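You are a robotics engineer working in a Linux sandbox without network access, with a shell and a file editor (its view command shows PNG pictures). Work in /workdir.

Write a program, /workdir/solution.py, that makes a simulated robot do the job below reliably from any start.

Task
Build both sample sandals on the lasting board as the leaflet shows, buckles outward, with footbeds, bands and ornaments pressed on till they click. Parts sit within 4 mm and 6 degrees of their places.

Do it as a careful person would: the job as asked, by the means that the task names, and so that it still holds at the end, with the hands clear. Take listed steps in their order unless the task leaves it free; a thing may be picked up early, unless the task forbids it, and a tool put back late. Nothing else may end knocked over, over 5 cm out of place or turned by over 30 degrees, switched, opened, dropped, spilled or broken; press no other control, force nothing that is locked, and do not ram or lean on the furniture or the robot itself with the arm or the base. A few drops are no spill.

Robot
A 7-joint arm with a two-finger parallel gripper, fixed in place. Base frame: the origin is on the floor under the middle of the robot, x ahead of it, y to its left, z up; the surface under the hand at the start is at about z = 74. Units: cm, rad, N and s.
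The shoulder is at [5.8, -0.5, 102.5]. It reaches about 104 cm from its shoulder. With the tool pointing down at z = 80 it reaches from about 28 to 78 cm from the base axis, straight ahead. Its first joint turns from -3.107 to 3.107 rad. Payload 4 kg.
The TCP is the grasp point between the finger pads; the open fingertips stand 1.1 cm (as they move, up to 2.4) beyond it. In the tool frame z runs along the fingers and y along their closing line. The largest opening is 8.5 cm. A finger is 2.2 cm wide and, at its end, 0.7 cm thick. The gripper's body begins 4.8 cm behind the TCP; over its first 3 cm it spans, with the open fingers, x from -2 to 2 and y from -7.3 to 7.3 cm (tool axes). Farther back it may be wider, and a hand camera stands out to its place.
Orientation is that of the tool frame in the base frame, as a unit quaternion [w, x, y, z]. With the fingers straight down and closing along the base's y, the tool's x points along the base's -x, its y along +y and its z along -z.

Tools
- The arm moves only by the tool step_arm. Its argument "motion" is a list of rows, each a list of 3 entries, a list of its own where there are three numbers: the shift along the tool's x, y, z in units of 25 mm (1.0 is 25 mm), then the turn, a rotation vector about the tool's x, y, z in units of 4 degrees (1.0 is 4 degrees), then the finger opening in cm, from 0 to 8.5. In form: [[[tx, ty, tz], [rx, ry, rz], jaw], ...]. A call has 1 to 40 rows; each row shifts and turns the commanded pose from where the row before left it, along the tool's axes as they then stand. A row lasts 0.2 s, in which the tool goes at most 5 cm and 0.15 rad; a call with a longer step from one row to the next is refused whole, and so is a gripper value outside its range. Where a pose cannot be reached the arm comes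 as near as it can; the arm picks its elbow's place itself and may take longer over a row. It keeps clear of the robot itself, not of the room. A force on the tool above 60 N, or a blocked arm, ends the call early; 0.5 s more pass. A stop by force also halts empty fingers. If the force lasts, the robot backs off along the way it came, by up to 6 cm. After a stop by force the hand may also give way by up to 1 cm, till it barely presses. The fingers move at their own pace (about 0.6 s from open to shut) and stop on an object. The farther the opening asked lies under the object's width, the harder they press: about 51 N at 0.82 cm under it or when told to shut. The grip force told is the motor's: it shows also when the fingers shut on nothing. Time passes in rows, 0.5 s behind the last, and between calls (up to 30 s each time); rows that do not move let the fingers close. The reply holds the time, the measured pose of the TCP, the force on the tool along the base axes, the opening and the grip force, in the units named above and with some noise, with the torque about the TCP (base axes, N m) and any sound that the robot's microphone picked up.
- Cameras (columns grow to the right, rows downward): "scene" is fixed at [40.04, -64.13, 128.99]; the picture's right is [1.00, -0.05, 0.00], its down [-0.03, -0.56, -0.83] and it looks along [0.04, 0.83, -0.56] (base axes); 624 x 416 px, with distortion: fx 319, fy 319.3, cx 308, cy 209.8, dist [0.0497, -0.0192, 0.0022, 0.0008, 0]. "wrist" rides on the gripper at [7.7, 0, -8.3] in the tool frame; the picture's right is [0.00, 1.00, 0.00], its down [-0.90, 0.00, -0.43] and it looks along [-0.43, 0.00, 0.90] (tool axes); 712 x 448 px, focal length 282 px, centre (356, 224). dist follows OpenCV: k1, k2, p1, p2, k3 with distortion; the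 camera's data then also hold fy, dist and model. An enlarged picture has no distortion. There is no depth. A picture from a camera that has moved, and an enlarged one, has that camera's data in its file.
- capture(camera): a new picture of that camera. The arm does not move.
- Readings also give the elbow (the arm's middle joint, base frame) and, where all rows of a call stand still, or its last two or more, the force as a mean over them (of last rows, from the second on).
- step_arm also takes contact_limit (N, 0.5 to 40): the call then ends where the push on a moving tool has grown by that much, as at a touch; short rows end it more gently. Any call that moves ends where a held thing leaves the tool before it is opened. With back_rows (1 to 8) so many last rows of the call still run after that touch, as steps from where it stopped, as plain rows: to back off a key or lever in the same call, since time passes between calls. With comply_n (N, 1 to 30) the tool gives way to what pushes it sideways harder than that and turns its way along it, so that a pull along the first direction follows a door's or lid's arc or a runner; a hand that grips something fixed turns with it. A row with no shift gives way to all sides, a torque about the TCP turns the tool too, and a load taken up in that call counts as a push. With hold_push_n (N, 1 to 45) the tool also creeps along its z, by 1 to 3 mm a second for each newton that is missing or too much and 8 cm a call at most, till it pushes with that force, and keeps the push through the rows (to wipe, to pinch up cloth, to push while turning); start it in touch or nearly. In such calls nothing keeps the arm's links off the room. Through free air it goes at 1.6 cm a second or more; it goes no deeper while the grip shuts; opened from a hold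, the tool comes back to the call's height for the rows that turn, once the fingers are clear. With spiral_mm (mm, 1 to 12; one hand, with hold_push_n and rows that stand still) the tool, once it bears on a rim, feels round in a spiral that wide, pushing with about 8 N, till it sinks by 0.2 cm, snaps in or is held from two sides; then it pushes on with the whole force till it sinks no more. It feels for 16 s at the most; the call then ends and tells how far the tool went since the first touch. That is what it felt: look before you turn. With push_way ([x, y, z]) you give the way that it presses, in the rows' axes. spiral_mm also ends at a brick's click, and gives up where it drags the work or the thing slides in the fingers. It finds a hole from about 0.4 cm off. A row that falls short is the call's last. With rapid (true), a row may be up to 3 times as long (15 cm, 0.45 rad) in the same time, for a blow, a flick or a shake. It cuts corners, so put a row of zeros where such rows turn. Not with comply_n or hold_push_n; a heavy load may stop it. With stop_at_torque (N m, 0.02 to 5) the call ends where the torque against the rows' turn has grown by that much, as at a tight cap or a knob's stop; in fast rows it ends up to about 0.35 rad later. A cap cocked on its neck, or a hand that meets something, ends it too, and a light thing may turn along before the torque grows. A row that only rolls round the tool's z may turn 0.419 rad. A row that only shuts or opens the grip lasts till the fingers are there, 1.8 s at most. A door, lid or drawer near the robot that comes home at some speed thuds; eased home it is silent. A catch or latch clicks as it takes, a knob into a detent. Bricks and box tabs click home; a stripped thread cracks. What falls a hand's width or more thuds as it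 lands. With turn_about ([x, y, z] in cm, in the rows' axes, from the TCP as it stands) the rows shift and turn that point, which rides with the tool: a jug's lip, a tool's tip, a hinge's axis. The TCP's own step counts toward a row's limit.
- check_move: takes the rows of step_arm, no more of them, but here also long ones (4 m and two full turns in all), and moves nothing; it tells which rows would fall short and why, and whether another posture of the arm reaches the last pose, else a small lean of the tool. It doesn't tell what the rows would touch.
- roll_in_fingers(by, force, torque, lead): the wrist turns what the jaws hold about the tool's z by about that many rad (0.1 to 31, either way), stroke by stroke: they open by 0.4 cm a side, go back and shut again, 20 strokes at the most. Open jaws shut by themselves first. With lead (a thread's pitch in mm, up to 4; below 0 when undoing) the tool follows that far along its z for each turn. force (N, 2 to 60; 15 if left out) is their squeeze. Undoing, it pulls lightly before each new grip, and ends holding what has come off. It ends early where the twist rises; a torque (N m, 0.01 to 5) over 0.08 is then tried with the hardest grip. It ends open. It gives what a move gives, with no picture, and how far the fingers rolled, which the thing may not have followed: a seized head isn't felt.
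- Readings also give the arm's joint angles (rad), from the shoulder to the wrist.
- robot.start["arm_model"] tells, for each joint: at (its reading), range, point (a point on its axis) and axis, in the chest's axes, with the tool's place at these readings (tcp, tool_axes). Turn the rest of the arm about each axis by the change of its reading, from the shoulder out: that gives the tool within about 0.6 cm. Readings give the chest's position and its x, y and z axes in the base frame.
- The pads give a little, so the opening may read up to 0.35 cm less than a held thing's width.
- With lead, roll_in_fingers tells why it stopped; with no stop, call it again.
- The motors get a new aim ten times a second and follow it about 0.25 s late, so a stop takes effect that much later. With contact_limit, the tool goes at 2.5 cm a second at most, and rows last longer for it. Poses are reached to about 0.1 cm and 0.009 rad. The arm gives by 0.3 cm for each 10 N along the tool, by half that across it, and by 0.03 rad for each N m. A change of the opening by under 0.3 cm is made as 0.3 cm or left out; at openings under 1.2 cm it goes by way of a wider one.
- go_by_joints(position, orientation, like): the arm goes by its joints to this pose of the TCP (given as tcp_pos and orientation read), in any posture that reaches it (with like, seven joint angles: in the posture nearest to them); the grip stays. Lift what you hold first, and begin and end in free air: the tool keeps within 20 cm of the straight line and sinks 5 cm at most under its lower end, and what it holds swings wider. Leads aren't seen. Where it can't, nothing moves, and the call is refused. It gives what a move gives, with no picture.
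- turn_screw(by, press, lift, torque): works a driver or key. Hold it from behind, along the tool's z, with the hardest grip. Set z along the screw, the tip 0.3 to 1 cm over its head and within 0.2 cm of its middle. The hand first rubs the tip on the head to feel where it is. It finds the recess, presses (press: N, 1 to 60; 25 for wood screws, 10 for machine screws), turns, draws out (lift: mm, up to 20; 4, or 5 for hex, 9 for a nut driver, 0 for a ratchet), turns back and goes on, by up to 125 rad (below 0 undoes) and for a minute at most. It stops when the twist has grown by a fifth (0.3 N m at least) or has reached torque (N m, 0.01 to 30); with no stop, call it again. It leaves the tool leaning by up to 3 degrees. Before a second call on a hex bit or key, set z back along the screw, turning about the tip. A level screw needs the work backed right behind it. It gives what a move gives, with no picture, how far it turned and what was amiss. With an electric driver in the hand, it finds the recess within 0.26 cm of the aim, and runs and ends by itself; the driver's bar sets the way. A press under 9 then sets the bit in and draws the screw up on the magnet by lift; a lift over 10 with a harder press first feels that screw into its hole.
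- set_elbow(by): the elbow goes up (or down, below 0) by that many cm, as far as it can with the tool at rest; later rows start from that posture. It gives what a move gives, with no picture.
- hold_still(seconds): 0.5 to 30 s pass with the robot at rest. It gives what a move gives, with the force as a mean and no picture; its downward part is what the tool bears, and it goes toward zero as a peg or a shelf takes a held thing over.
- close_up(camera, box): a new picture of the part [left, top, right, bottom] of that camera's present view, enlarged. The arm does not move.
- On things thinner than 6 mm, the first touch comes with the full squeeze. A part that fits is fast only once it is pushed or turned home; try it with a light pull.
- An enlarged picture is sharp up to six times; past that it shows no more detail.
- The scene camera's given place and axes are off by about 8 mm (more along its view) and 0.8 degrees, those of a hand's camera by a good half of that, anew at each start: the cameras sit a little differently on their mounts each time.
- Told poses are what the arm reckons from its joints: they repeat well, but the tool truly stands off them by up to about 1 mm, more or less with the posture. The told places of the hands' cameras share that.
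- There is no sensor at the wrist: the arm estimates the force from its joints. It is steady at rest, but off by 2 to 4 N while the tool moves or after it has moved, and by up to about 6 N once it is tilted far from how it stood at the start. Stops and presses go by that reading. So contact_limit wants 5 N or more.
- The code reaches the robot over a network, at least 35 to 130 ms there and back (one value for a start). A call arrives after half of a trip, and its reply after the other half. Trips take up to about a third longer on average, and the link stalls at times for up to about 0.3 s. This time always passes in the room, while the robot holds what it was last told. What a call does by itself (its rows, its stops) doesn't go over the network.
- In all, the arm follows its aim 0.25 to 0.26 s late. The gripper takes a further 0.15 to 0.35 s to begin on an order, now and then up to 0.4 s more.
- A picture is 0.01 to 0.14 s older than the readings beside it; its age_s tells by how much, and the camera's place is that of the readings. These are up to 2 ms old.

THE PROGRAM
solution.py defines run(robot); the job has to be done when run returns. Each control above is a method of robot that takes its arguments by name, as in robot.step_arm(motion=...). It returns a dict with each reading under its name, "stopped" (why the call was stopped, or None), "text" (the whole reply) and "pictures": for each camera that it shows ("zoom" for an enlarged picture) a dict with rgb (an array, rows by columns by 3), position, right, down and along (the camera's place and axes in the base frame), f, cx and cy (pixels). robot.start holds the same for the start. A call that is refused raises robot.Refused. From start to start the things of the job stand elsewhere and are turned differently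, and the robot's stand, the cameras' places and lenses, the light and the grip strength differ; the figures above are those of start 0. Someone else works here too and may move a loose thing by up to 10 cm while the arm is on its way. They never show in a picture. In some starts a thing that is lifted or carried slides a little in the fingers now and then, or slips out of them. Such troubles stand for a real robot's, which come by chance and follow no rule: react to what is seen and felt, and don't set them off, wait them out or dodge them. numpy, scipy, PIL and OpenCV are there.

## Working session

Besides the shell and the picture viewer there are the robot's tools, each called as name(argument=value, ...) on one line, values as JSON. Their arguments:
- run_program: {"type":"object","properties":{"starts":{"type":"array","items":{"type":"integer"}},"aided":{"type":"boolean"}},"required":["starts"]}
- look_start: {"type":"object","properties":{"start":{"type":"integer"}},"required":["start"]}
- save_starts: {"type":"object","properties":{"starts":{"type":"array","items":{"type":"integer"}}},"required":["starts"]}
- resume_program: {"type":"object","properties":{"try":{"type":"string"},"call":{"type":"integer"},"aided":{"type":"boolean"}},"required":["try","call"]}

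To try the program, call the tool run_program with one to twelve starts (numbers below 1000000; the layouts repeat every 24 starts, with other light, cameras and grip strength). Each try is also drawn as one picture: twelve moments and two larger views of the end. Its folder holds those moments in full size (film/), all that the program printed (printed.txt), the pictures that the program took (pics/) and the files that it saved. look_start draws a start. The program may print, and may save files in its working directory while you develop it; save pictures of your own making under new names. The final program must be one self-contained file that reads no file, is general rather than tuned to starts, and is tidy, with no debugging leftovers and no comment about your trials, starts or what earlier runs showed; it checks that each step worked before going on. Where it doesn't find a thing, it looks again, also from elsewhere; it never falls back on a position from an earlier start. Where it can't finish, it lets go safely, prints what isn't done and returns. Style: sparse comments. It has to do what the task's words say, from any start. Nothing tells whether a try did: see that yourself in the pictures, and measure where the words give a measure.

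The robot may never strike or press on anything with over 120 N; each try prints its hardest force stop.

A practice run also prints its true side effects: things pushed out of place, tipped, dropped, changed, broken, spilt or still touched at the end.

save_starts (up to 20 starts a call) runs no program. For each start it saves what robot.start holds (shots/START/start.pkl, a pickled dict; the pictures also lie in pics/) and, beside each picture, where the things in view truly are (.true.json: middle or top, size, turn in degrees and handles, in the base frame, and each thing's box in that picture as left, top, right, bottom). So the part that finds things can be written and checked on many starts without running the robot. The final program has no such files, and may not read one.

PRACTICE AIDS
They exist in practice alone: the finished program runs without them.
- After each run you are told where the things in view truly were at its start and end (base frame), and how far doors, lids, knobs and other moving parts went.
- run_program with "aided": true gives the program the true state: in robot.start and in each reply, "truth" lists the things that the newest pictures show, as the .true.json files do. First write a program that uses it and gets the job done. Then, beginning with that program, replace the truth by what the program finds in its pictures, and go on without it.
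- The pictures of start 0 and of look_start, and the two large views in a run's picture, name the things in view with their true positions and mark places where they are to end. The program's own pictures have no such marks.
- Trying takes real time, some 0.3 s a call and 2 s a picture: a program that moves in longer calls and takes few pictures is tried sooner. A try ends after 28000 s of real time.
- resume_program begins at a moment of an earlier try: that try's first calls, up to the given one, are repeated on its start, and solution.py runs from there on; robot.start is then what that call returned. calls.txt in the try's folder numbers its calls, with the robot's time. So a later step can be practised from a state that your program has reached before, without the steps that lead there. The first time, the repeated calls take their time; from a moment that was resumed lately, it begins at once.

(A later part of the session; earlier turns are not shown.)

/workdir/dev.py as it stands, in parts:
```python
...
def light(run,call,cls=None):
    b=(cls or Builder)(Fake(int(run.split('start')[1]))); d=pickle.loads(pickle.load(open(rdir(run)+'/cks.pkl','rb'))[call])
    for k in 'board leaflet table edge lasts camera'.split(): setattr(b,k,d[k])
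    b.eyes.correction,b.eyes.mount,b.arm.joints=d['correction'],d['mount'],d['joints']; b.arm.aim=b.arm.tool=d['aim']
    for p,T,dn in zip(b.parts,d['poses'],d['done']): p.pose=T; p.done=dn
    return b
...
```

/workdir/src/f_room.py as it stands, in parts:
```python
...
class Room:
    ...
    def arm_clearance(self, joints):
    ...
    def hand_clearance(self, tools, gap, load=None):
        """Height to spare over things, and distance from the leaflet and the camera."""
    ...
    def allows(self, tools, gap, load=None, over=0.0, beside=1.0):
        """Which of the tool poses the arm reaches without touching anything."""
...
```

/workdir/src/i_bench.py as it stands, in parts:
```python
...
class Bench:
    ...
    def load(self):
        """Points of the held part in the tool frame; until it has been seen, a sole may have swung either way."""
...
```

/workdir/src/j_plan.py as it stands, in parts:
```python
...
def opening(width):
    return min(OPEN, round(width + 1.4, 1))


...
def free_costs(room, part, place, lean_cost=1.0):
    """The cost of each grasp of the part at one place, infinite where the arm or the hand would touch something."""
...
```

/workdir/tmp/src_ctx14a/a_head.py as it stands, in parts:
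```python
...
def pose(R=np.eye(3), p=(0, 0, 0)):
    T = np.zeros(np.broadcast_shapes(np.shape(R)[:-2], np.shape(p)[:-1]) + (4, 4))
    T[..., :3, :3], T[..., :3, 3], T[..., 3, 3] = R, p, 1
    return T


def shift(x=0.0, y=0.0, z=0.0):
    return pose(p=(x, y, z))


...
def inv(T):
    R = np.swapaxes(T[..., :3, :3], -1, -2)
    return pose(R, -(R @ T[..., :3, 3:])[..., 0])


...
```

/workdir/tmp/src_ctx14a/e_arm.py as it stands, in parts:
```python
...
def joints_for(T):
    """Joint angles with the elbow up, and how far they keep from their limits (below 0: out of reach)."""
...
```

```bash
cd /workdir; cat dev.py; cat tmp/dbg.py; ls runs/068_start587 | head -50; cat resume.py; cat tmp/res.py
```

```text
import json,glob,os,sys,pickle,time,numpy as np,cv2
for f in sorted(glob.glob('/workdir/src/*.py')): exec(compile(open(f).read(),f,'exec'))
np.set_printoptions(precision=3,suppress=True,linewidth=160)
def save(ims,cols=2,sc=1,f='/workdir/tmp/a.png'):
    ims=[cv2.resize(np.ascontiguousarray(i if i.ndim==3 else np.dstack([i]*3)).astype('uint8'),None,fx=sc,fy=sc,interpolation=cv2.INTER_AREA) for i in ims]
    h=max(i.shape[0] for i in ims); w=max(i.shape[1] for i in ims); M=np.zeros(((len(ims)+cols-1)//cols*h,cols*w,3),'uint8')
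    for k,i in enumerate(ims): M[k//cols*h:k//cols*h+i.shape[0],k%cols*w:k%cols*w+i.shape[1]]=i
    cv2.imwrite(f,np.ascontiguousarray(M[:,:,::-1]))
def overlay(v,items,k=1):
    im=cv2.resize(np.ascontiguousarray((255*(np.clip(v.rgb,0,255)/255.)**.75).astype('uint8')),None,fx=k,fy=k,interpolation=cv2.INTER_CUBIC)
    for it in items:
        shape,T=it[:2]
        try: e=Edges(v,shape,T,.1,it[2] if len(it)>2 else ())
        except Trouble: continue
        t,w=e.found(np.zeros(len(e.index)),1.5); hit=(np.abs(t)<max(1.2,.04*e.scale))&(w>.03)
        for p,h in zip(e.pixels,hit): cv2.circle(im,tuple(np.round((p*k-.5)*16).astype(int)),16,(0,255,0) if h else (255,0,255),-1,cv2.LINE_AA,4)
    return im
from dev_kin import CAM
def loadview(run,n,E=np.eye(4),gap=8.5):
    f=[x for x in glob.glob(f'/workdir/runs/{run}*/pics/{n:03d}_*.png') if 'scene' not in x][0]
    c=json.load(open(f[:-3]+'json')); c['rgb']=cv2.imread(f)[:,:,::-1]
    return View([c],told_camera(c)@inv(CAM),CAM,E,gap)
def rdir(run): return sorted(glob.glob(f'/workdir/runs/{run}*'),key=len)[0]
def state(run):
    d=pickle.load(open(rdir(run)+'/state.pkl','rb')); V=[]
    for x in d['views']:
        v=View.__new__(View); v.grain=1; v.__dict__.update(x); v.rgb=v.rgb.astype('float32'); V.append(v)
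    d['views']=V; return d
class Fake:
    class Refused(Exception): pass
    def __init__(s,n): s.start=pickle.load(open(f'/workdir/shots/{n%24}/start.pkl','rb'))
def bench_of(run,cls=None):
    d=state(run); n=int(rdir(run).split('start')[1].split('_')[0]); b=(cls or Bench)(Fake(n))
    for k in 'board leaflet table edge lasts camera'.split(): setattr(b,k,d[k])
    b.eyes.correction=d['correction']; b.eyes.mount=d['mount'] if 'mount' in d else d['mounts'][0]; b.arm.joints=d['joints']
    for p,T,dn in zip(b.parts,d['poses'],d['done']): p.pose=T; p.done=dn
    b.views=d['views']; b.n=n
    if b.lasts and np.shape(b.lasts[0])!=(4,4): b.map_table(b.views[1:4])
    return b
def truth(n):
    T={}
    for c in ['scene','wrist']:
        for t in json.load(open(f'/workdir/shots/{n%24}/pics/000_{c}.true.json'))['things']: T[(t['name'],tuple(t['centre']))]=t
    return list(T.values())
def check(b):
    out=[]
    for p in b.parts:
        if p.pose is None: out.append(p.name+' LOST'); continue
        c=apply(p.pose,(p.points.min(0)+p.points.max(0))/2)
        ts=[t for t in truth(b.n) if (p.name==t['name'] if p.kind in THICKNESS else p.kind in t['name'])]
        if not ts: out.append(p.name+' ?'); continue
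        t=min(ts,key=lambda t:np.linalg.norm(c-t['centre'])); per=360 if p.kind in THICKNESS else 180 if p.kind in BANDS else 45 if p.kind=='flower' else 1e-3
        dy=(np.degrees(heading(p.pose[:,1]))-t['yaw']+per/2)%per-per/2; e=c-t['centre']
        out.append(f"{p.side:+d}{p.kind[:3]}({e[0]:.1f},{e[1]:.1f},{dy:.0f})")
    return ' '.join(out)
def log(*a): pass
def show(T): return ''
def tw(T): return ''
def checkpoint(*a): pass
def from_ck(run,call,cls):
    b=bench_of(run,cls); d=pickle.loads(pickle.load(open(rdir(run)+'/cks.pkl','rb'))[call])
    for k in 'board leaflet table edge lasts camera'.split(): setattr(b,k,d[k])
    b.eyes.correction=d['correction']; b.eyes.mount=d['mount'] if 'mount' in d else d['mounts'][0]; b.arm.joints=d['joints']; b.arm.aim=b.arm.tool=d['aim']
    for p,T,dn in zip(b.parts,d['poses'],d['done']): p.pose=T; p.done=dn
    b.V={v.call:v for v in b.views}
    return b
def roomimg(b,mid,half=30,part=None,k=3):
    room=b.room(part); a=cells(np.array(mid)-half); n=int(2*half/CELL); H=room.heights[a[1]:a[1]+n,a[0]:a[0]+n]
    P=np.c_[(grid(np.arange(n),np.arange(n))[:,::-1]+a)*CELL-EXTENT,np.full(n*n,TABLE+.1)]
    im=np.dstack([np.clip((H-TABLE)*25+30,0,255)]*3); im[(room.to_leaflet(P)<=0).reshape(n,n)]=(200,100,0)
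    return cv2.resize(im[::-1].astype('uint8'),None,fx=k,fy=k,interpolation=cv2.INTER_NEAREST)
def light(run,call,cls=None):
    b=(cls or Builder)(Fake(int(run.split('start')[1]))); d=pickle.loads(pickle.load(open(rdir(run)+'/cks.pkl','rb'))[call])
    for k in 'board leaflet table edge lasts camera'.split(): setattr(b,k,d[k])
    b.eyes.correction,b.eyes.mount,b.arm.joints=d['correction'],d['mount'],d['joints']; b.arm.aim=b.arm.tool=d['aim']
    for p,T,dn in zip(b.parts,d['poses'],d['done']): p.pose=T; p.done=dn
    return b
def peak():
    import resource; return resource.getrusage(resource.RUSAGE_SELF).ru_maxrss//1000


import pickle, base64, time as _time
VIEWS, CALLS, LAST, LOG = [], [0], [0], open('log.txt', 'w')
def log(*a):
    print(f'[{CALLS[0]}]', *a, file=LOG, flush=True)
def show(T):
    return 'None' if T is None else f'({T[0,3]:.2f},{T[1,3]:.2f},{T[2,3]:.2f} y{np.degrees(heading(T[:,1])):.1f} t{np.degrees(np.arccos(np.clip(T[2,2],-1,1))):.1f})'
def tw(T):
    v = untwist(T); return '[%.2f %.2f %.2f | %.1f %.1f %.1f]' % (*v[:3], *np.degrees(v[3:]))
class Proxy:
    def __init__(s, robot):
        s.r, s.start, s.Refused = robot, robot.start, robot.Refused
    def __getattr__(s, name):
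        def call(**k):
            if name == 'go_by_joints': log('    swing', np.round(LAST[0], 2).tolist(), '->', np.round(k['like'], 2).tolist(), np.round(k['position'], 1).tolist())
            try: out = getattr(s.r, name)(**k)
            except s.r.Refused as e:
                log(name, 'REFUSED', e); raise
            CALLS[0] += 1
            LAST[0] = out.get('joint angles', LAST[0])
            if name in ('step_arm', 'hold_still') or out['stopped']:
                extra = [l for l in out['text'].split('\n') if l.split(':')[0] not in ('time','tcp_pos','orientation','contact_force','moment','finger_gap','finger_force','joint angles','elbow','chest position','chest axes')]
                log('   ', name, len(k.get('motion', [])), {a: (np.round(b, 2).tolist()) for a, b in k.items() if a not in ('motion','like','position','orientation')} or '', out['tcp_pos'], 'F', out['contact_force'], 'gap', out['finger_gap'], out['finger_force'], out['stopped'] or '', *extra)
            return out
        return call
_look = Eyes.look
def look(self, points=None):
    v = _look(self, points); v.call = CALLS[0]; log('view', len(VIEWS)); VIEWS.append(dict(v.__dict__, rgb=v.rgb.round().astype(np.uint8) if v.grain==1 else v.rgb.astype(np.float16))); return v
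Eyes.look = look
def brief(b):
    return dict(board=b.board, leaflet=b.leaflet, table=b.table, edge=b.edge, lasts=b.lasts, camera=b.camera, correction=b.eyes.correction, mount=b.eyes.mount,
                poses=[p.pose for p in b.parts], done=[p.done for p in b.parts], joints=b.arm.joints, aim=b.arm.aim, jaw=b.arm.jaw, call=CALLS[0])
def dump(b, name='state.pkl'):
    pickle.dump(dict(brief(b), views=VIEWS), open(name, 'wb'))
CKS = {}
def checkpoint(b, why=''):
    CKS[CALLS[0]] = pickle.dumps(brief(b)); pickle.dump(CKS, open('cks.pkl', 'wb')); log('CHECKPOINT', why)
def begin(robot, cls):
    r = Proxy(robot)
    if 'RESUME' not in globals(): return cls(r)
    d = min((pickle.loads(base64.b64decode(x)) for x in RESUME), key=lambda d: np.abs(d['joints'] - robot.start['joint angles']).max()); CALLS[0] = d['call']
    r.start = dict(r.hold_still(seconds=0.5), pictures=r.capture(camera='wrist')['pictures']); r.start['pictures']['scene'] = dict(r.capture(camera='scene')['pictures']['scene'], position=d['camera'])
    b = cls(r)
    for k in 'board leaflet table edge lasts'.split(): setattr(b, k, d[k])
    b.eyes.correction, b.eyes.mount, b.arm.aim, b.arm.jaw = d['correction'], d['mount'], d['aim'], d['jaw']
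    for p, T, dn in zip(b.parts, d['poses'], d['done']): p.pose, p.done, p.upset = T, dn, T is None
    return b
calls.txt
cks.pkl
film
film.png
log.txt
pics
printed.txt
solution.py
state.pkl
import sys,pickle,glob,base64
# resume.py RUN CALL [RUN CALL ...] -> tmp/res.py
out=[]
for run,call in zip(sys.argv[1::2],sys.argv[2::2]):
    c=pickle.load(open(sorted(glob.glob(f'/workdir/runs/{run}*/cks.pkl'),key=len)[0],'rb')); out.append(base64.b64encode(c[int(call)]))
open('/workdir/tmp/res.py','w').write(f'\nRESUME = {out!r}\n')

RESUME = [b'gASVXhEAAAAAAAB9lCiMBWJvYXJklIwWbnVtcHkuX2NvcmUubXVsdGlhcnJheZSMDF9yZWNvbnN0cnVjdJSTlIwFbnVtcHmUjAduZGFycmF5lJOUSwCFlEMBYpSHlFKUKEsBSwRLBIaUaAWMBWR0eXBllJOUjAJmOJSJiIeUUpQoSwOMATyUTk5OSv////9K/////0sAdJRiiUOAy1KSbfb/7z9O5Q6r8b5oP/O3xRzf1A8/syyNSa2/UEBqnLQtIL9ov7gNUiH0/+8/BjIqVHVFWD/YxHIA4O0xQFKDg9c1fA2/K3jA/zJGWL+Awumx/f/vPx1q3l0VglJAAAAAAAAAAAAAAAAAAAAAAAAAAAAAAAAAAAAAAAAA8D+UdJRijAdsZWFmbGV0lGgEaAdLAIWUaAmHlFKUKEsBSwRLBIaUaBGJQ4Bf31sT+f/vPy29JrsjDWU/2uUJmJfC0T5IEHFMeQhHQOnPurwjDWW/qJhcE/n/7z90QXsUjrnGPjpmAQufFTJAjyg4Mxq70b6YeWEm59DGvndD/v///+8/VJXpxQKAUkAAAAAAAAAAAAAAAAAAAAAAAAAAAAAAAAAAAAAAAADwP5R0lGKMBXRhYmxllGgEaAdLAIWUaAmHlFKUKEsBSwOFlGgOjAJmNJSJiIeUUpQoSwNoEk5OTkr/////Sv////9LAHSUYolDDLLKmEAwUiQ+gPZcvZR0lGKMBGVkZ2WUaARoB0sAhZRoCYeUUpQoSwFLDEsChpRoEYlDwAAAACC4SlpAAAAAgPC0T0AAAABgDSBaQAAAAKDNL1BAAAAAYA0gV0AAAACgzS9TQAAAACC4ylZAAAAAoM1vU0AAAACAxepPQAAAAOAihVNAAAAAIIvVO0AAAADgIoVTQAAAACCL1TtAAAAAQHTrNMAAAABg4Co8QAAAAOBkIEPAAAAAwGJ1VkAAAADgZCBDwAAAACC4ylZAAAAA4GQgQcAAAADAYjVaQAAAAMCLFDNAAAAAILhKWkAAAACA8DRLQJR0lGKMBWxhc3RzlF2UKGgEaAdLAIWUaAmHlFKUKEsBSwRLBIaUaBGJQ4BQdjOu+0SVP4ZLoI87/u8/AAAAAAAAAACGWBNCONBFQIZLoI87/u+/UHYzrvtElT8AAAAAAAAAAD5+BjVGDznAAAAAAAAAAAAAAAAAAAAAAAAAAAAAAPA/AAAAAACAUkAAAAAAAAAAAAAAAAAAAAAAAAAAAAAAAAAAAAAAAADwP5R0lGJoBGgHSwCFlGgJh5RSlChLAUsESwSGlGgRiUOAQKNEXFGycz9BQbLA5//vPwAAAAAAAAAAp3YkTIq1QEBBQbLA5//vv0CjRFxRsnM/AAAAAAAAAABC6/crufY4wAAAAAAAAAAAAAAAAAAAAAAAAAAAAADwPwAAAAAAgFJAAAAAAAAAAAAAAAAAAAAAAAAAAAAAAAAAAAAAAAAA8D+UdJRiZYwGY2FtZXJhlGgEaAdLAIWUaAmHlFKUKEsBSwOFlGgRiUMYexSuR+G6NkA9CtejcB1QwFK4HoXrIWJAlHSUYowKY29ycmVjdGlvbpRoBGgHSwCFlGgJh5RSlChLAUsESwSGlGgRiUOAzXfeQsb/7z9IMCu9PDlHP8XJTtVYQX4/5d34Qpt9yj9upYgq5tZGv0wbYdf8/+8/ODog894KWr8UmyRGHNLiPzMvFz+EQn6/MPwk2hf1WT9IP3ojxP/vP5KlBhtu/ec/AAAAAAAAAAAAAAAAAAAAAAAAAAAAAAAAAAAAAAAA8D+UdJRijAVtb3VudJRoBGgHSwCFlGgJh5RSlChLAUsESwSGlGgRiUOAUOorIW2gYz+qtpoYHN7sv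2HMk6mVndu/aM6JI4kGH0AExtr3+f/vP9Oqggg9GWI/FlgcooyWTj8A7WfyAP2kv8+35rpsJh0/5H5e1pmd27/XfFTBId7sP9DBr9sQeCDAAAAAAAAAAAAAAAAAAAAAAAAAAAAAAAAAAAAAAAAA8D+UdJRijAVwb3Nlc5RdlChoBGgHSwCFlGgJh5RSlChLAUsESwSGlGgRiUOAlR3nbuv/7z9VGus+u6Jxv/+gLNJ9/lC/0LGRNqXAUECmucD16qVxPxmgwG/j/+8/MOF+oBwhaD8cGgVdWUIpQBNKx3Y9yVA/Kms8bmwqaL+MVErG9f/vP6+eTx2o8FJAAAAAAAAAAAAAAAAAAAAAAAAAAAAAAAAAAAAAAAAA8D+UdJRiaARoB0sAhZRoCYeUUpQoSwFLBEsEhpRoEYlDgIG1bwAr/+8/1YtmDIP+jD9IFMqJfOBav7ck/JOCw1BAKw1UIkP9jL/zTS2sK//vP/zRrgdF2Vc/eE1kub01N0CzeL9eOTZbP0CM/rhBd1e/dvXd9Pr/7z/mCOMj++1SQAAAAAAAAAAAAAAAAAAAAAAAAAAAAAAAAAAAAAAAAPA/lHSUYmgEaAdLAIWUaAmHlFKUKEsBSwRLBIaUaBGJQ4CI3kzF9f/vPzZCkdBKgli/Hgu1Awp2Zr8+Jq0nVcNQQCDFaQLdn1g/gRwWs/b/7z+pGQLBChBlP7pxNR4aTClAU2NIl/JtZj/Zzu5jqBhlv34vcC/x/+8/ldRKU4MhU0AAAAAAAAAAAAAAAAAAAAAAAAAAAAAAAAAAAAAAAADwP5R0lGJoBGgHSwCFlGgJh5RSlChLAUsESwSGlGgRiUOANsBlOHj/7z83bgpPpyqHPzSKwKXCQFS/TRCbCLTEUEDGvCj5dSmHv15PWFt2/+8/GVDNklkEXj99gRP5uSo3QPo0aRRYl1Q/59ELDzfJXb/MCMvg+v/vP/kwb1D3IVNAAAAAAAAAAAAAAAAAAAAAAAAAAAAAAAAAAAAAAAAA8D+UdJRiaARoB0sAhZRoCYeUUpQoSwFLBEsEhpRoEYlDgBccY9X4/+8/4iI33YgjZb884Ztk63s7PyZlYzY9w1BAESdckvEgZT+gEgEV8P/vP0Ujhllc7Gc/WEspO4BBKUAcYz0kS/o7v3e0OkoS6me/kLd83/b/7z/Ly0J+QGNTQAAAAAAAAAAAAAAAAAAAAAAAAAAAAAAAAAAAAAAAAPA/lHSUYmgEaAdLAIWUaAmHlFKUKEsBSwRLBIaUaBGJQ4AqNysYv//vPyiEs0zbsH8/x/ZGWDxhV7/c46oSh8ZQQO4JU6uqrX+/J0f9irz/7z8/vDWC62hhP0rAnuICKzdAXE1IgQKmVz/TIWgdo1Fhv2et9yD5/+8/Woff+i1iU0AAAAAAAAAAAAAAAAAAAAAAAAAAAAAAAAAAAAAAAADwP5R0lGJoBGgHSwCFlGgJh5RSlChLAUsESwSGlGgRiUOA19hMt/P/77+pJEzdrodnP0ehFh0hf16/BO3SJIIOUUDSsEQ+EZNnvxR8s1/u/++/8PfHwU7sZz96/H/l6rgoQN/RRMDhW16/vxfvVoH3Zz8ty7Bs8//vPzCJ9uHAelNAAAAAAAAAAAAAAAAAAAAAAAAAAAAAAAAAAAAAAAAA8D+UdJRiaARoB0sAhZRoCYeUUpQoSwFLBEsEhpRoEYlDgP8916S6/++/45q87K7Jf78SnhQD0etjv8qjolVYFFFA2pp6ABnKfz/V9lzQwP/vv2R6Al1pESS/Pt4K0X9kN0A+DQXCK+ljv5K3pzKGiia/081Kxvn/7z90E9HBAHdTQAAAAAAAAAAAAAAAAAAAAAAAAAAAAAAAAAAAAAAAAPA/lHSUYmgEaAdLAIWUaAmHlFKUKEsBSwRLBIaUaBGJQ4C9toCN9//vv8UeeavUKVo/GeYVDeA4Y79aENrE7xRQQKPOrH/TJlq/HKHEOv3/77/0FpePxyA0v8IjLGFC4ihAhMIssuU5Y79bU9wc7OEzvwH2tCD6/+8/pHQKylN9U0AAAAAAAAAAAAAAAAAAAAAAAAAAAAAAAAAAAAAAAADwP5R0lGJoBGgHSwCFlGgJh5RSlChLAUsESwSGlGgRiUOAHlJzvZX/7z+IGKJbpSSEP6J3TzKWkGG/lPwY92gMUEAQxXYzfyWEv6zX7vCZ/+8/Sn1A1YyASL/S3jx1kHg3QGn36sXxgGE/K71rpioxST+orNGX+v/vPzzG4HYhdlNAAAAAAAAAAAAAAAAAAAAAAAAAAAAAAAAAAAAAAAAA8D+UdJRiaARoB0sAhZRoCYeUUpQoSwFLBEsEhpRoEYlDgMbTuEzg/+8/8bjXeyrgdb8+1xVjsWlVP9QKRgAuQk5AB6WmaD7ddT8yZT5h3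f/vP9rDP6LHa2E/zpKowuCcKUDEDPFKPZlVv5UkIPgUXWG/y1CEd/n/7z8uKWtZYH1TQAAAAAAAAAAAAAAAAAAAAAAAAAAAAAAAAAAAAAAAAPA/lHSUYmgEaAdLAIWUaAmHlFKUKEsBSwRLBIaUaBGJQ4AnM2mLmf/vv9m+s6mbMoS/ZjoEzs/ZRb9oqb+jfjNOQBxurtuHMoQ/R8oR9pn/77+AiEpUJWMtP3c/VV+4ATdAxbgpkhbsRb/xSY0NHYYsP+1/I3v//+8/mu6ExMx4U0AAAAAAAAAAAAAAAAAAAAAAAAAAAAAAAAAAAAAAAADwP5R0lGJoBGgHSwCFlGgJh5RSlChLAUsESwSGlGgRiUOAb5qVz5bi7j8ug2x7+r7Qvx2BFPgR0lm/IOOgT0wMUUArvgjFCr/QP67UL9yL4u4//6Mk25mVaj8ZyPnlybYoQETyghaQBEY/9dS+90kJbb8hyF1a8v/vP3Hpb4nC11RAAAAAAAAAAAAAAAAAAAAAAAAAAAAAAAAAAAAAAAAA8D+UdJRiaARoB0sAhZRoCYeUUpQoSwFLBEsEhpRoEYlDgNoeJ299lus/HZGpvts24D/bk7AyyMVlv/NdMS49EVFAc62tgeM24L/OKpBpgJbrP8bS5tvRd06/b8zNgERSN0DHd3ubfNJdPxsBNjBVmWE/JVG8r/f/7z/vlI3BQ9NUQAAAAAAAAAAAAAAAAAAAAAAAAAAAAAAAAAAAAAAAAPA/lHSUYmgEaAdLAIWUaAmHlFKUKEsBSwRLBIaUaBGJQ4ACHKTc4f/vPz2k81fk8nW/fnVa1tWfJT+OOcfrPUBOQJj5psl88nU/1biujtz/7z+NPMgzbHtiP07ooHQPqClAIqfC62Y1J79H4HkzgHliv4CAVaL6/+8/PPLSMxBaVEAAAAAAAAAAAAAAAAAAAAAAAAAAAAAAAAAAAAAAAADwP5R0lGJoBGgHSwCFlGgJh5RSlChLAUsESwSGlGgRiUOAI4F5fxwZhj9l0y7Rhf/vv64mFo+CBjS/M4GbzmIqTkA1KctShf/vP1bPjTb9GIY/2Bt8JuS4SD+qyURXO/o2QAJqN4fdnEi/kEJp5MmONL/k7yJO///vPxg5GBTGVVRAAAAAAAAAAAAAAAAAAAAAAAAAAAAAAAAAAAAAAAAA8D+UdJRiZYwEZG9uZZRdlChoAowGc2NhbGFylJOUaA6MAmIxlImIh5RSlChLA4wBfJROTk5K/////0r/////SwB0lGJDAQGUhpRSlGi/aL9ov4iIiIiIiIiIiIiIiGWMBmpvaW50c5RoBGgHSwCFlGgJh5RSlChLAUsHhZRoEYlDOAAAAAAAANg/rBxaZDvf6z/8qfHSTWJgP2Q730+Nl+4/CtejcD0Kp783iUFg5dD2PwAAAAAAANi/lHSUYowDYWltlGgEaAdLAIWUaAmHlFKUKEsBSwRLBIaUaBGJQ4A12pRtx8bvP2STEJwGSH6/VfOyI0Ulvr9jeUkWLEROQNU9xEHUfX+/QVW6lr3/778corY2iNVgv76bD767/TZAGmZusgckvr8rHsI6FyJoP0qFcq78xu+/f+gqz8ysVkAAAAAAAAAAAAAAAAAAAAAAAAAAAAAAAAAAAAAAAADwP5R0lGKMA2phd5RHQBBmZmZmZmaMBGNhbGyUTbYBdS4=']
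```

```bash
cd /workdir; cat src/i_bench.py; cat src/z_run.py
```

```text
# ---------------------------------------------------------------- the bench

LEAFLET_BEFORE_BOARD = 20.8
LAST_HEIGHT, TALLEST = 8.0, 27.0
SWING = 0.45


def patch(T, xs, ys):
    """Points over a rectangle of the plane of T."""
    return apply(T, grid(np.linspace(*xs, 5), np.linspace(*ys, 5), (0,)))


def clumps(points, size):
    """Splits points into groups no bigger than size."""
    while len(points) > 15:
        end = points[np.linalg.norm(points - points.mean(0), axis=1).argmax()]
        near = np.linalg.norm(points - end, axis=1) < size
        yield points[near]
        points = points[~near]


class Bench:
    """Keeps track of what lies where, and moves the arm between it."""

    def __init__(self, robot):
        self.arm = Arm(robot)
        self.eyes = Eyes(self.arm)
        self.camera = np.array(robot.start['pictures']['scene']['position'])
        self.parts, self.board_shape, self.last_shape = make_parts(), board_shape(), last_shape()
        self.small_parts = [part for part in self.parts if part.kind not in THICKNESS]
        self.board = self.leaflet = self.table = self.edge = None
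        self.lasts, self.trail = [], []
        self.in_hand = self.held = self.grasp = self.width = self.picked_at = None
        self.grip_seen = False

    def room(self, without=None):
        if self.edge is None:
            return Room(self.camera, self.leaflet, TABLE + (TALLEST if self.leaflet is None else LAST_HEIGHT))
        room = Room(self.camera, self.leaflet)
        room.heights[drawn([(hull_of((self.edge[:, None] + circle(12)).reshape(-1, 2)) + EXTENT) / CELL],
                           room.heights.shape) == 0] = TABLE + TALLEST
        room.add(self.board_shape, self.board)
        for place in self.lasts:
            room.add(self.last_shape, shift(z=1) @ place, 1.0)
        for part in self.parts:
            if part not in (without, self.in_hand) and part.pose is not None:
                room.add(part.shape, part.pose)
        return room

    def load(self):
        """Points of the held part in the tool frame; until it has been seen, a sole may have swung either way."""
        if self.in_hand is None:
            return None
        swings = (-SWING, 0, SWING) if self.in_hand.kind in THICKNESS and not self.grip_seen else (0,)
        pinch = shift(z=fingertip(self.arm.gap))
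        return np.vstack([apply(pinch @ pose(turn(Y, swing)) @ inv(pinch) @ self.held, self.in_hand.points)
                          for swing in swings])

    def go_to_any(self, targets):
        """Goes to the first of the tool poses to which there is a free way."""
        arm, room = self.arm, self.room()
        ways = (room.route(arm.joints, joints_for(tool)[0], arm.gap, self.load(), self.trail[-2:]) for tool in targets)
        way = next(filter(None, ways), None)
        if way is None:
            raise Trouble('there is no free way for the arm')
        for joints in way:
            self.trail.append(arm.joints)
            if arm.swing(joints):
                raise Trouble(f'the arm stopped on its way: {arm.stopped}')

    def go(self, target):
        self.go_to_any([target])

    def look_at(self, points, distance, room=None, **wishes):
        self.go_to_any(self.eyes.viewpoints(room or self.room(), points, distance, **wishes))
        return self.eyes.look(points)

    def chart(self, view, middle, half, scale):
        return Chart(view, Room(self.camera, self.leaflet), self.table, np.r_[middle[:2], TABLE + 1], half, scale)

    def find_board(self):
        self.arm.glide(shift(z=max(2, TABLE + TALLEST + 9 - self.arm.tool[2, 3])) @ self.arm.tool, OPEN)
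        start = heading(self.arm.tool[:3, 3] - SHOULDER)
        ways = np.r_[np.clip(start, -2.4, 0.6), np.arange(1.2, -2.8, -0.5)]
        for way in [ways[0], *sorted(ways[1:], key=lambda other: abs(other - start))]:
            with contextlib.suppress(Trouble):
                view = self.look_at(patch(planar(*SHOULDER[:2], way), (45, 80), (-40, 40)), 48, yaw=way)
                self.table = table_tint([view])
                self.board = spot_board(self.chart(view, view.camera[:3, 3], 60, 2), self.board_shape)
                if self.board is not None:
                    self.board = planar(*self.board[:2, 3], heading(self.board[:, 0]))
                    return
        raise Trouble('the lasting board was not found')

    def find_leaflet(self, views):
        """Searches for the leaflet's edges ever more widely before the board, if need be from other sides."""
        shape, before_board = leaflet_shape(), self.board @ shift(-LEAFLET_BEFORE_BOARD)
        for _ in range(3):
            best = None, 0
            for play, angle in ((1.5, 0.03), (5, 0.12), (11, 0.25)):
                with contextlib.suppress(Trouble):
                    best = max(best, fit_level(views, shape, before_board, play, angle), key=lambda found: found[1])
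                if best[1] > 0.7:
                    break
            log('leaflet', show(best[0]), round(best[1], 2))  #DEV
            if best[1] > 0.5:
                self.leaflet = best[0]
                return
            views = [self.look_at(patch(self.board, (-32, 8), (-26, 26)), 52, avoid=views)]
        raise Trouble('the leaflet was not found')

    def calibrate(self, views):
        for yaw, distance in ((0, 24), (1.6, 27), (-1.6, 27), (2.5, 30)):
            views.append(self.look_at(patch(self.board @ shift(z=BOARD_TOP), (-13, 13), (-11, 11)), distance,
                                      yaw=heading(self.board[:, 0]) + yaw))
        for play in (1.5, 0.25):
            fits = [fit_any_height(view, self.board_shape, self.board, play) for view in views]
            good = [(view, place) for view, (place, share) in zip(views, fits) if share > 0.6]
            if len(good) < 3:
                raise Trouble('the lasting board was not seen well enough')
            self.board = self.eyes.calibrate([view for view, _ in good], self.board_shape, [place for _, place in good])
            for view in views:
                view.camera = view.told @ self.eyes.correction

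    def carry_along(self, move, side=None):
        """Notes that one sandal, or else the board with both, is seen to have moved."""
        for part in self.parts:
            if part.done and side in (None, part.side):
                part.pose = move @ part.pose
        if side is None:
            self.board = move @ self.board

    def check_board(self):
        """Looks whether the board has been pushed; returns the view."""
        view = self.look_at(patch(self.board, (-18, 22), (-20, 20)), 42)
        for play, angle in ((0.5, 0.02), (4, 0.15), (11, 0.4)):
            place, share = fit_level([view], self.board_shape, self.board, play, angle, self.around(None))
            log('board', tw(inv(self.board) @ place), round(share, 2))  #DEV
            if share > 0.6:
                if apart(place, self.board)[0] > 0.3 or apart(place, self.board)[1] > 0.02:
                    self.carry_along(place @ inv(self.board))
                break
        return view

    def overview(self, across):
        return self.look_at(patch(self.board, (-40, 26), (across - 21, across + 21)), 48)

    def get_bearings(self):
        self.find_board()
        middle = self.look_at(patch(self.board, (-26, 14), (-24, 24)), 48)
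        self.find_leaflet([middle])
        sides = [self.overview(across) for across in (-38, 38)]
        self.calibrate([middle])
        views = [middle, *sides]
        for view in views:
            view.camera = view.told @ self.eyes.correction
        self.find_leaflet(views)
        self.map_table(views)
        self.sweep(views)
        checkpoint(self, 'survey')  #DEV

    def survey(self):
        if self.edge is not None: return  #DEV
        for tries_left in (2, 1, 0):
            try:
                return self.get_bearings()
            except Trouble:
                if not tries_left:
                    raise

    def map_table(self, views):
        """Finds the table's outline and the lasts on it."""
        charts = [self.chart(view, self.board[:3, 3], 80, 3) for view in views]
        bare = shrunk(np.any([chart.plain for chart in charts], 0), 1)
        table = max(charts[0].blobs(swollen(bare, 8 * self.eyes.hard_light), 100), key=np.sum)
        self.edge = hull_of(charts[0].points[bare & table])
        self.lasts = []
        self.spot_lasts(charts)
        # So far they may have been partly hidden, and so be taken the wrong way round.
        if self.lasts:
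            with contextlib.suppress(Trouble):
                area = np.vstack([patch(place, (-17, 17), (-7, 7)) for place in self.lasts])
                views.append(self.look_at(area, 42))
                self.spot_lasts([self.chart(views[-1], area.mean(0), 40, 3)])

    def spot_lasts(self, charts):
        found = []
        for chart in charts:
            yellow = chart.seen & (chart.colours[..., 2] < -0.75) & (chart.colours[..., 1] > 0) & self.on_table(chart)
            for blob in chart.blobs(binary_fill_holes(yellow), 30):
                middle, along = chart.points[blob].mean(0), np.linalg.eigh(np.cov(chart.points[blob].T))[1][:, -1]
                poses = [planar(*middle[:2], heading(way) + yaw)
                         for way in (along, -along) for yaw in np.radians(range(-18, 19, 6))]
                found.append(chart.matches(blob, self.last_shape.hulls, poses, 1.0)[0])
        known, self.lasts = self.lasts, []
        for place in [place for _, place in sorted(found, key=lambda match: -match[0])] + known:
            if all(apart(place, other)[0] > 7 for other in self.lasts):
                self.lasts.append(place)

    def on_table(self, chart):
        return drawn([(self.edge - chart.origin) * chart.scale - 0.5], chart.seen.shape) > 0

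    def unexplained(self, chart, margin):
        """Where the chart shows the table, or something on it that is not yet known."""
        known = chart.mask(self.board_shape.hulls, self.board)
        for place in self.lasts:
            known |= swollen(chart.mask(self.last_shape.hulls, place), 0.4 * chart.scale)
        for part in self.parts:
            if part.pose is not None:
                known |= chart.mask(part.shape.hulls, part.pose)
        return chart.seen & self.on_table(chart) & ~swollen(known, margin * chart.scale)

    def lost(self, kinds):
        return [part for part in self.parts if part.pose is None and part.kind in kinds]

    def sweep(self, views, wanted=None):
        """Searches the views, and then the parts of the table that have been seen least, until no part is lost."""
        spots = grid(np.arange(-110, 110, 3.0), np.arange(-110, 110, 3.0), (TABLE + 1,))
        room = self.room()
        inside = drawn([(self.edge + EXTENT) / CELL], room.heights.shape)[tuple(cells(spots).T[::-1])] > 0
        spots = spots[inside & (room.to_leaflet(spots) > 1) & (np.linalg.norm(spots - SHOULDER, axis=1) < 106)]
        near = np.linalg.norm(spots[:, None] - spots, axis=2) < 17
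        doubt, fresh, tried = np.ones(len(spots)), views, []
        for _ in range(8):
            self.search(fresh)
            for view in fresh:
                if wanted and (wanted.pose is None or wanted.upset):
                    self.retrieve(wanted, view, tried)
            if all(part.pose is not None for part in self.parts):
                return
            for view in fresh:
                doubt[np.all([in_sight(view, room, spots + way) for way in grid((-2, 2), (-2, 2), (0,))], 0)] *= 0.1
            chosen = near[(near @ doubt).argmax()]
            chosen = chosen & (doubt > 0.5 * doubt[chosen].max())
            doubt[chosen] *= 0.5
            views, fresh = [*views], []
            with contextlib.suppress(Trouble):
                fresh.append(self.look_at(spots[chosen], 40, avoid=views))
            views += fresh

    def search(self, views):
        """Finds the lost parts that the views show, going closer for the small ones."""
        charts = [self.chart(view, view.camera[:3, 3], 1.2 * (view.camera[2, 3] - TABLE), 2.5) for view in views]
        for part in self.lost(THICKNESS):
            part.pose = max((spot_sole(chart, self.unexplained(chart, 0), part) for chart in charts),
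                            key=lambda found: found[0], default=(0, None))[1]
        places = []
        for view in views:
            chart = self.chart(view, view.camera[:3, 3], 1.1 * (view.camera[2, 3] - TABLE), 5)
            odd = self.unexplained(chart, 0.7) & ~chart.bare & shrunk(self.on_table(chart), 4)
            for blob in chart.blobs(swollen(odd, 1), 2.5, 70):
                for points in clumps(chart.points[blob & odd], 8.5):
                    place = (points.min(0) + points.max(0)) / 2
                    places.append((unit(view.camera[:3, 3] - place)[2], place, points))
        left = []
        for _, place, points in sorted(places, key=lambda found: -found[0]):
            if all(np.linalg.norm(place - other) > 2.5 for other, _ in left):
                left.append((place, points))
        while left and self.lost([*BANDS, *ORNAMENTS]):
            place, points = left.pop(np.argmin([np.linalg.norm(other - self.arm.tool[:3, 3]) for other, _ in left]))
            if not self.accounted_for(points):
                with contextlib.suppress(Trouble):
                    self.examine(place, np.linalg.norm(points - place, axis=1).max() + 2.5)

    def accounted_for(self, points):
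        known = [apply(part.pose, part.points) for part in self.small_parts if part.pose is not None]
        return bool(known) and (KDTree(np.vstack(known)[:, :2]).query(points[:, :2])[0] < 1.5).mean() > 0.8

    def examine(self, place, radius):
        """Looks closely at a place and notes the small parts there."""
        view = self.look_at(patch(shift(*place), *[(-radius, radius)] * 2), 27, self.hands_high())
        chart = self.chart(view, place, radius + 1, 10)
        for _ in range(3):
            evidence = self.unexplained(chart, 0.1) & ~chart.bare
            blobs = chart.blobs(swollen(self.unexplained(chart, 0.5) & evidence, 2), 3.5)
            middles = [(chart.points[blob].min(0) + chart.points[blob].max(0)) / 2 for blob in blobs]
            for middle in sorted(middles, key=lambda other: np.linalg.norm(other - place)):
                if np.linalg.norm(middle - place) < radius - 1.5:
                    part, T, share = identify(chart, evidence, middle, self.small_parts)
                    log('identify', part and part.name, show(T), round(share, 2))  #DEV
                    if part is not None and not part.done and (part.pose is None or share > 0.72):
                        part.pose, part.upset = T, part.upset and share < 0.9
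                        break
            else:
                return

    def clues(self, view, part, middle, half, scale):
        things = [(self.board_shape, self.board, BOARD_TINT), *((self.last_shape, T, LAST_TINT) for T in self.lasts)]
        things += [(other.shape, other.pose, tint_of(other if other.kind in THICKNESS else part))
                   for other in self.parts if other.pose is not None and other is not part]
        chart = self.chart(view, middle, half, scale)
        chart.seen &= self.on_table(chart)
        return Clues(chart, part, things)

    def retrieve(self, part, view, tried):
        """Looks from several sides at what may be the part in the view, however and on whatever that lies."""
        eye = view.camera[:3, 3]
        peaks = self.clues(view, part, eye, 1.1 * (eye[2] - TABLE), 6).peaks()
        peaks.sort(key=lambda peak: -peak[1] * np.exp(-np.linalg.norm(peak[0] - eye) / 40))
        log('peaks', *[(p[:2].round(1).tolist(), round(float(d), 2)) for p, d in peaks[:6]])  #DEV
        limit = len(tried) + 4
        for place, _ in peaks:
            if len(tried) < limit and all(np.linalg.norm(place - other) > 3 for other in tried):
                tried.append(place)
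                with contextlib.suppress(Trouble):
                    part.pose, part.upset = self.study(part, place), False
                    return

    def study(self, part, place, seat=None):
        """The pose of a part that may lie any way round near the place. On its seat it need not stand out."""
        radius, clues = part.size / 2 + 3.5, []
        while len(clues) < 4:
            area = patch(shift(*place[:2], self.ground().height(place) + 1), *[(-radius, radius)] * 2)
            view = self.look_at(area, 20 + radius, self.hands_high(), avoid=[c.chart.view for c in clues])
            clues.append(self.clues(view, part, place, radius + 4, 12))
            if len(clues) == 1 and seat is None:
                peaks = [peak for peak in clues[0].peaks() if np.linalg.norm(peak[0] - place) < radius]
                if not peaks:
                    raise Trouble('nothing like it is there')
                place = max(peaks, key=lambda peak: peak[1])[0]
        ground = self.ground(part)
        if seat is None:
            guesses = likely_poses(clues, ground, part, meeting_point(clues, ground, part, place))
        else:
            above_seat = apply(seat, part.shape.points.mean(0)) + part.depth * Z
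            guesses = [seat, *likely_poses(clues, ground, part, above_seat)]
        found, share = spot_fallen([c.chart.view for c in clues], ground, part, guesses, self.around(part))
        log('study', part.name, place.round(2).tolist(), [c.chart.view.call for c in clues], show(found), round(share, 2))  #DEV
        checkpoint(self, 'study')  #DEV
        if share < 0.58:
            raise Trouble('it is something else')
        return found

    def around(self, part):
        """The parts already on the sandals, which may hide this one."""
        return [(other.shape, other.pose) for other in self.parts if other.done and other is not part]

    def ground(self, without=None):
        """What a part can lie on: the table, the board and the soles, each a little smaller than it is."""
        room = Room(self.camera)
        room.add(self.board_shape, self.board, 0)
        for part in self.parts:
            if part.kind in THICKNESS and part.pose is not None and part is not without:
                room.add(part.shape, part.pose, 0)
        room.heights = cv2.erode(room.heights, np.ones((5, 5)))
        return room

    def hands_high(self):
        """The room as it is while some parts may stand anywhere."""
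        room = self.room()
        room.heights[room.heights < TABLE + TALLEST] += 6
        return room


def run(robot):
    builder = begin(robot, Builder)  #DEV builder = Builder(robot)
    try:
        builder.survey()
        for part in builder.parts:
            builder.add(part)
        for part in builder.check():
            print(f'The {part.name} went on, but was not seen to sit right at the end.')
    except Exception as trouble:
        import traceback; traceback.print_exc()  #DEV
        print(f'Stopped: {trouble}.')
    with contextlib.suppress(Trouble, robot.Refused):
        builder.stand_clear()
    missing = [part.name for part in builder.parts if not part.done]
    print(f"Not done: {', '.join(missing)}." if missing else 'Both sandals are built.')
    dump(builder)  #DEV
```

```bash
cd /workdir; cat > tmp/t1.py <<'EOF'
exec(open('/workdir/dev.py').read())
b=light('068_start587',161)
part=[p for p in b.parts if p.name=='right footbed'][0]
room=b.room(part)
final = free_costs(room, part, b.seat(part), 2.0)[part.twins].min(0)
here = free_costs(room, part, part.pose)
tot=here+final
for g in np.argsort(tot)[:6]:
    G=part.grasps[g]; T=part.pose@G
    print(g,G[:3,3].round(2),'x',G[:3,0].round(2),tot[g].round(2),here[g].round(2),final[g].round(2))
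    b.in_hand=part; b.width=part.widths[g]; b.held=inv(G); b.arm.gap=b.width; b.grip_seen=False
    seat=b.seat(part); goal=seat@G; r=b.room()
    print('  goal ok', r.allows(goal[None],opening(b.width),over=-0.25), goal[:3,3].round(1), goal[:3,0].round(2), joints_for(goal))
    for way in (-part.side,part.side):
        for up in (8,9.5,11):
            tool=shift(*(seat[:3,1]*way*7.5+up*Z))@goal
            j,s=joints_for(tool[None])
            print('   ',way,up,s.round(2),r.arm_clearance(j).round(2),[x.round(2) for x in r.hand_clearance(tool[None],b.arm.gap,b.load())])
    b.in_hand=None
EOF
python3 tmp/t1.py; cat src/e_arm.py
```

```text
51 [4.6  0.13 2.2 ] x [-1.    0.02  0.  ] 1.53 0.56 0.97
  goal ok [ True] [71.7 23.4 79.7] [-1.    0.03  0.  ] (array([ 0.342,  1.197,  0.   ,  0.607, -0.001,  1.339,  2.771]), np.float64(0.07868871963954316))
    -1 8 [-0.03] [5.91] [array([0.32]), array([12.78])]
    -1 9.5 [-0.03] [6.02] [array([1.82]), array([13.53])]
    -1 11 [-0.03] [6.11] [array([3.32]), array([14.29])]
    1 8 [-0.3] [1.57] [array([2.76]), array([12.79])]
    1 9.5 [-0.3] [1.95] [array([4.26]), array([13.54])]
    1 11 [-0.3] [2.32] [array([5.76]), array([14.3])]
117 [7.39 0.02 2.31] x [-0.99  0.03 -0.12] 2.47 1.31 1.15
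  goal ok [ True] [74.5 23.3 79.8] [-0.99  0.04 -0.12] (array([0.347, 1.163, 0.   , 0.688, 0.049, 1.179, 2.742]), np.float64(0.10781388134446201))
    -1 8 [-0.01] [6.4] [array([-0.99]), array([12.43])]
    -1 9.5 [-0.01] [6.54] [array([0.51]), array([13.19])]
    -1 11 [-0.01] [6.65] [array([2.01]), array([13.94])]
    1 8 [-0.3] [1.59] [array([1.46]), array([12.44])]
    1 9.5 [-0.3] [1.97] [array([2.96]), array([13.19])]
    1 11 [-0.3] [2.35] [array([4.46]), array([13.95])]
91 [-5.49  0.04  2.  ] x [-0.93 -0.04  0.36] 2.65 0.78 1.87
  goal ok [ True] [61.6 23.4 79.5] [-0.93 -0.03  0.36] (array([ 0.342,  1.265,  0.   ,  0.524, -0.11 ,  1.703,  2.839]), np.float64(0.011470236171606363))
    -1 8 [-0.09] [5.07] [array([-0.21]), array([14.37])]
    -1 9.5 [-0.08] [5.21] [array([1.29]), array([15.13])]
    -1 11 [-0.08] [5.31] [array([2.79]), array([15.89])]
    1 8 [-0.3] [1.31] [array([2.62]), array([14.38])]
    1 9.5 [-0.3] [1.42] [array([4.12]), array([15.14])]
    1 11 [-0.3] [1.7] [array([5.62]), array([15.9])]
0 [1.29 0.24 2.2 ] x [ 0.56 -0.02  0.83] inf inf inf
  goal ok [False] [68.4 23.5 79.7] [ 0.56 -0.02  0.83] (array([ 0.589,  0.954,  0.   ,  1.867, -0.818, -0.734,  0.281]), np.float64(0.5331720382525431))
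    -1 8 [0.4] [7.98] [array([1.12]), array([13.38])]
    -1 9.5 [0.4] [9.28] [array([2.62]), array([14.14])]
    -1 11 [0.41] [10.04] [array([4.12]), array([14.89])]
    1 8 [0.42] [8.53] [array([3.58]), array([13.39])]
    1 9.5 [0.47] [9.29] [array([5.08]), array([14.15])]
    1 11 [0.5] [10.01] [array([6.58]), array([14.9])]
4 [1.75 0.23 2.4 ] x [ 0.74 -0.03  0.67] inf inf 1.74
  goal ok [ True] [68.9 23.5 79.9] [ 0.74 -0.03  0.67] (array([ 0.524,  0.87 ,  0.   ,  1.717,  1.813,  0.378, -2.272]), np.float64(0.25791903541716404))
    -1 8 [0.16] [10.39] [array([1.05]), array([13.29])]
    -1 9.5 [0.16] [10.72] [array([2.55]), array([14.05])]
    -1 11 [0.16] [10.72] [array([4.05]), array([14.8])]
    1 8 [0.37] [9.99] [array([3.51]), array([13.3])]
    1 9.5 [0.38] [10.25] [array([5.01]), array([14.06])]
    1 11 [0.4] [10.51] [array([6.51]), array([14.81])]
5 [1.75 0.23 2.4 ] x [-0.74  0.03 -0.67] inf inf 1.74
  goal ok [ True] [68.9 23.5 79.9] [-0.74  0.03 -0.67] (array([0.524, 0.87 , 0.   , 1.717, 1.813, 0.378, 0.869]), np.float64(0.25791903541716404))
    -1 8 [0.16] [10.39] [array([1.05]), array([13.29])]
    -1 9.5 [0.16] [10.72] [array([2.55]), array([14.05])]
    -1 11 [0.16] [10.72] [array([4.05]), array([14.8])]
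    1 8 [0.37] [9.99] [array([3.51]), array([13.3])]
    1 9.5 [0.38] [10.25] [array([5.01]), array([14.06])]
    1 11 [0.4] [10.51] [array([6.51]), array([14.81])]


# ---------------------------------------------------------------- the arm

SHOULDER = np.array([6.0, 0.0, 102.48])
UPPER, FORE, HAND = 42.08, 31.44, 30.95
HALF_TURN = np.diag([-1.0, -1.0, 1.0])
OPEN = 8.5
GIVE = np.array([0.02, 0.02, 0.06])  # cm for each N


def pointing_down(yaw, pitch=0.0):
    """Tool axes with the camera's side towards yaw and the fingers leaning that way by pitch."""
    return turn(Z, yaw) @ np.diag([1.0, -1.0, -1.0]) @ turn(Y, pitch)


def joints_for(T):
    """Joint angles with the elbow up, and how far they keep from their limits (below 0: out of reach)."""
    R = T[..., :3, :3]
    d = T[..., :3, 3] - HAND * R[..., 2] - SHOULDER
    q1 = np.arctan2(d[..., 1], d[..., 0])
    q4 = np.arccos(np.clip(((d ** 2).sum(-1) - UPPER ** 2 - FORE ** 2) / (2 * UPPER * FORE), -1, 1))
    q2 = (np.arctan2(np.hypot(d[..., 0], d[..., 1]), d[..., 2])
          - np.arctan2(FORE * np.sin(q4), UPPER + FORE * np.cos(q4)))
    M = np.swapaxes(turn(Z, q1) @ turn(Y, q2 + q4), -1, -2) @ R @ HALF_TURN
    sign = np.where(np.abs(np.arctan2(M[..., 1, 2], M[..., 0, 2])) < 2.3, 1, -1)
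    q5 = -np.arctan2(sign * M[..., 1, 2], sign * M[..., 0, 2])
    q6 = sign * np.arccos(np.clip(M[..., 2, 2], -1, 1))
    q7 = -np.arctan2(sign * M[..., 2, 1], -sign * M[..., 2, 0])
    slack = np.min([q4 - 0.3, 2.4 - q4, 1.95 - np.abs(q6), np.abs(q6) - 0.12, 2.85 - np.abs(q7), 2.8 - np.abs(q1)], 0)
    return np.stack([q1, q2, 0 * q1, q4, q5, q6, q7], -1), slack


def links(q):
    """Elbow, wrist and tool pose at the joint angles q."""
    R = turn(Z, q[..., 0]) @ turn(Y, q[..., 1])
    elbow = SHOULDER + UPPER * R[..., 2]
    R = R @ turn(Z, -q[..., 2]) @ turn(Y, q[..., 3])
    wrist = elbow + FORE * R[..., 2]
    R = R @ turn(Z, -q[..., 4]) @ turn(Y, q[..., 5]) @ turn(Z, -q[..., 6]) @ HALF_TURN
    return elbow, wrist, pose(R, wrist + HAND * R[..., 2])


def tool_pose(reply):
    return pose(Rotation.from_quat(np.roll(reply['orientation'], -1)).as_matrix(), reply['tcp_pos'])


class Arm:
    """The robot's controls, with the latest readings and the pose last asked for."""

    def __init__(self, robot):
        self.robot, self.jaw, self.clicks, self.unloaded = robot, OPEN, 0, np.zeros(3)
        self.note(robot.start, tool_pose(robot.start))

    def note(self, reply, aim):
        self.tool, self.joints = tool_pose(reply), np.array(reply['joint angles'])
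        self.force, self.gap = np.array(reply['contact_force']), reply['finger_gap']
        self.stopped, self.squeezing = reply['stopped'], reply['finger_force'] > 5
        self.aim = self.tool if self.stopped else aim
        self.clicks += reply['text'].partition('heard:')[2].count('snap')
        return self.stopped

    def glide(self, target=None, jaw=None, step=2.0, rest=0, **options):
        """Goes straight to target in rows of at most step; returns why it stopped early, if it did."""
        target = self.aim if target is None else target
        self.jaw = self.jaw if jaw is None else jaw
        whole = untwist(inv(self.aim) @ target)
        count = int(np.clip(np.ceil(max(np.linalg.norm(whole[:3]) / step, np.linalg.norm(whole[3:]) / 0.08)),
                            1, 40 - rest))
        poses = [twist(whole * k / count) for k in range(count + 1)]
        moves = [untwist(inv(a) @ b) for a, b in zip(poses, poses[1:])] + [np.zeros(6)] * rest
        rows = [[(v[:3] / 2.5).tolist(), (np.degrees(v[3:]) / 4).tolist(), float(self.jaw)] for v in moves]
        start = self.aim
        if self.note(self.robot.step_arm(motion=rows, **options), target) and 'as far along' in self.stopped:
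            done = apply(inv(start), self.tool[:3, 3]) @ whole[:3] / (whole[:3] @ whole[:3] + 1e-6)
            self.aim = start @ twist(whole * np.clip(done, 0, 1))
        return self.stopped

    def grip(self, jaw):
        return self.glide(jaw=float(np.clip(jaw, 0, OPEN)), rest=2)

    def move(self, target, **options):
        if self.glide(target, **options):
            raise Trouble(f'the arm {self.stopped}')

    def lift_off(self, height):
        """Draws up the empty fingers; after a press the robot may stop once, taking them for loaded."""
        target = shift(z=height) @ self.aim
        if self.glide(target):
            self.move(target)

    def touch(self, target, step=0.15, near=0.45):
        """Goes slowly towards target until something is felt; the force is noisy, so a touch must repeat."""
        self.unloaded, last = self.force, None
        for _ in range(4):
            if self.glide(target, step=step, contact_limit=6) and 'as was asked' not in self.stopped:
                raise Trouble(f'the arm {self.stopped}')
            repeated = last is not None and apart(self.tool, last)[0] < 0.2
            if not self.stopped or repeated or apart(self.tool, target)[0] < near:
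                return
            last = self.tool

    def press(self, limit, floor):
        """Pushes down, harder while nothing gives, until it clicks, reaches floor or slides off; then eases off."""
        clicks, level, first, force = self.clicks, self.aim[:3, :3], self.tool, min(12, limit)
        for _ in range(14):
            height, missing = self.tool[2, 3], force * Z - (self.force - self.unloaded)
            if (height < floor or self.clicks > clicks or (force == limit and missing[2] < 2)
                    or np.linalg.norm((self.tool - first)[:2, 3]) > 0.35):
                break
            if self.glide(pose(first[:3, :3] @ self.tool[:3, :3].T @ self.aim[:3, :3],
                               self.aim[:3, 3] - np.clip(missing * GIVE, -0.7, 0.7)), step=0.25, rest=1):
                break
            if height - self.tool[2, 3] < 0.15:
                force = min(force + 7, limit)
        self.glide(pose(level, self.tool[:3, 3]), step=1.0)

    def feel_round(self, force):
        """Feels round in a small spiral for the hole under the held part."""
        reply = self.robot.step_arm(motion=[[[0, 0, 0], [0, 0, 0], float(self.jaw)]] * 2, hold_push_n=force,
                                    spiral_mm=3, push_way=(-self.tool[2, :3]).tolist())
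        self.note(reply, self.aim + pose(p=reply['tcp_pos']) - pose(p=self.tool[:3, 3]))

    def swing(self, joints, halvings=3):
        """Goes by the joints; a move that the robot refuses is made in shorter pieces."""
        target = links(joints)[2]
        orientation = np.roll(Rotation.from_matrix(target[:3, :3]).as_quat(), 1)
        try:
            reply = self.robot.go_by_joints(position=target[:3, 3].tolist(), orientation=orientation.tolist(),
                                            like=joints.tolist())
        except self.robot.Refused:
            if not halvings:
                return self.glide(target)
            return self.swing((self.joints + joints) / 2, halvings - 1) or self.swing(joints, halvings - 1)
        return self.note(reply, target)
```

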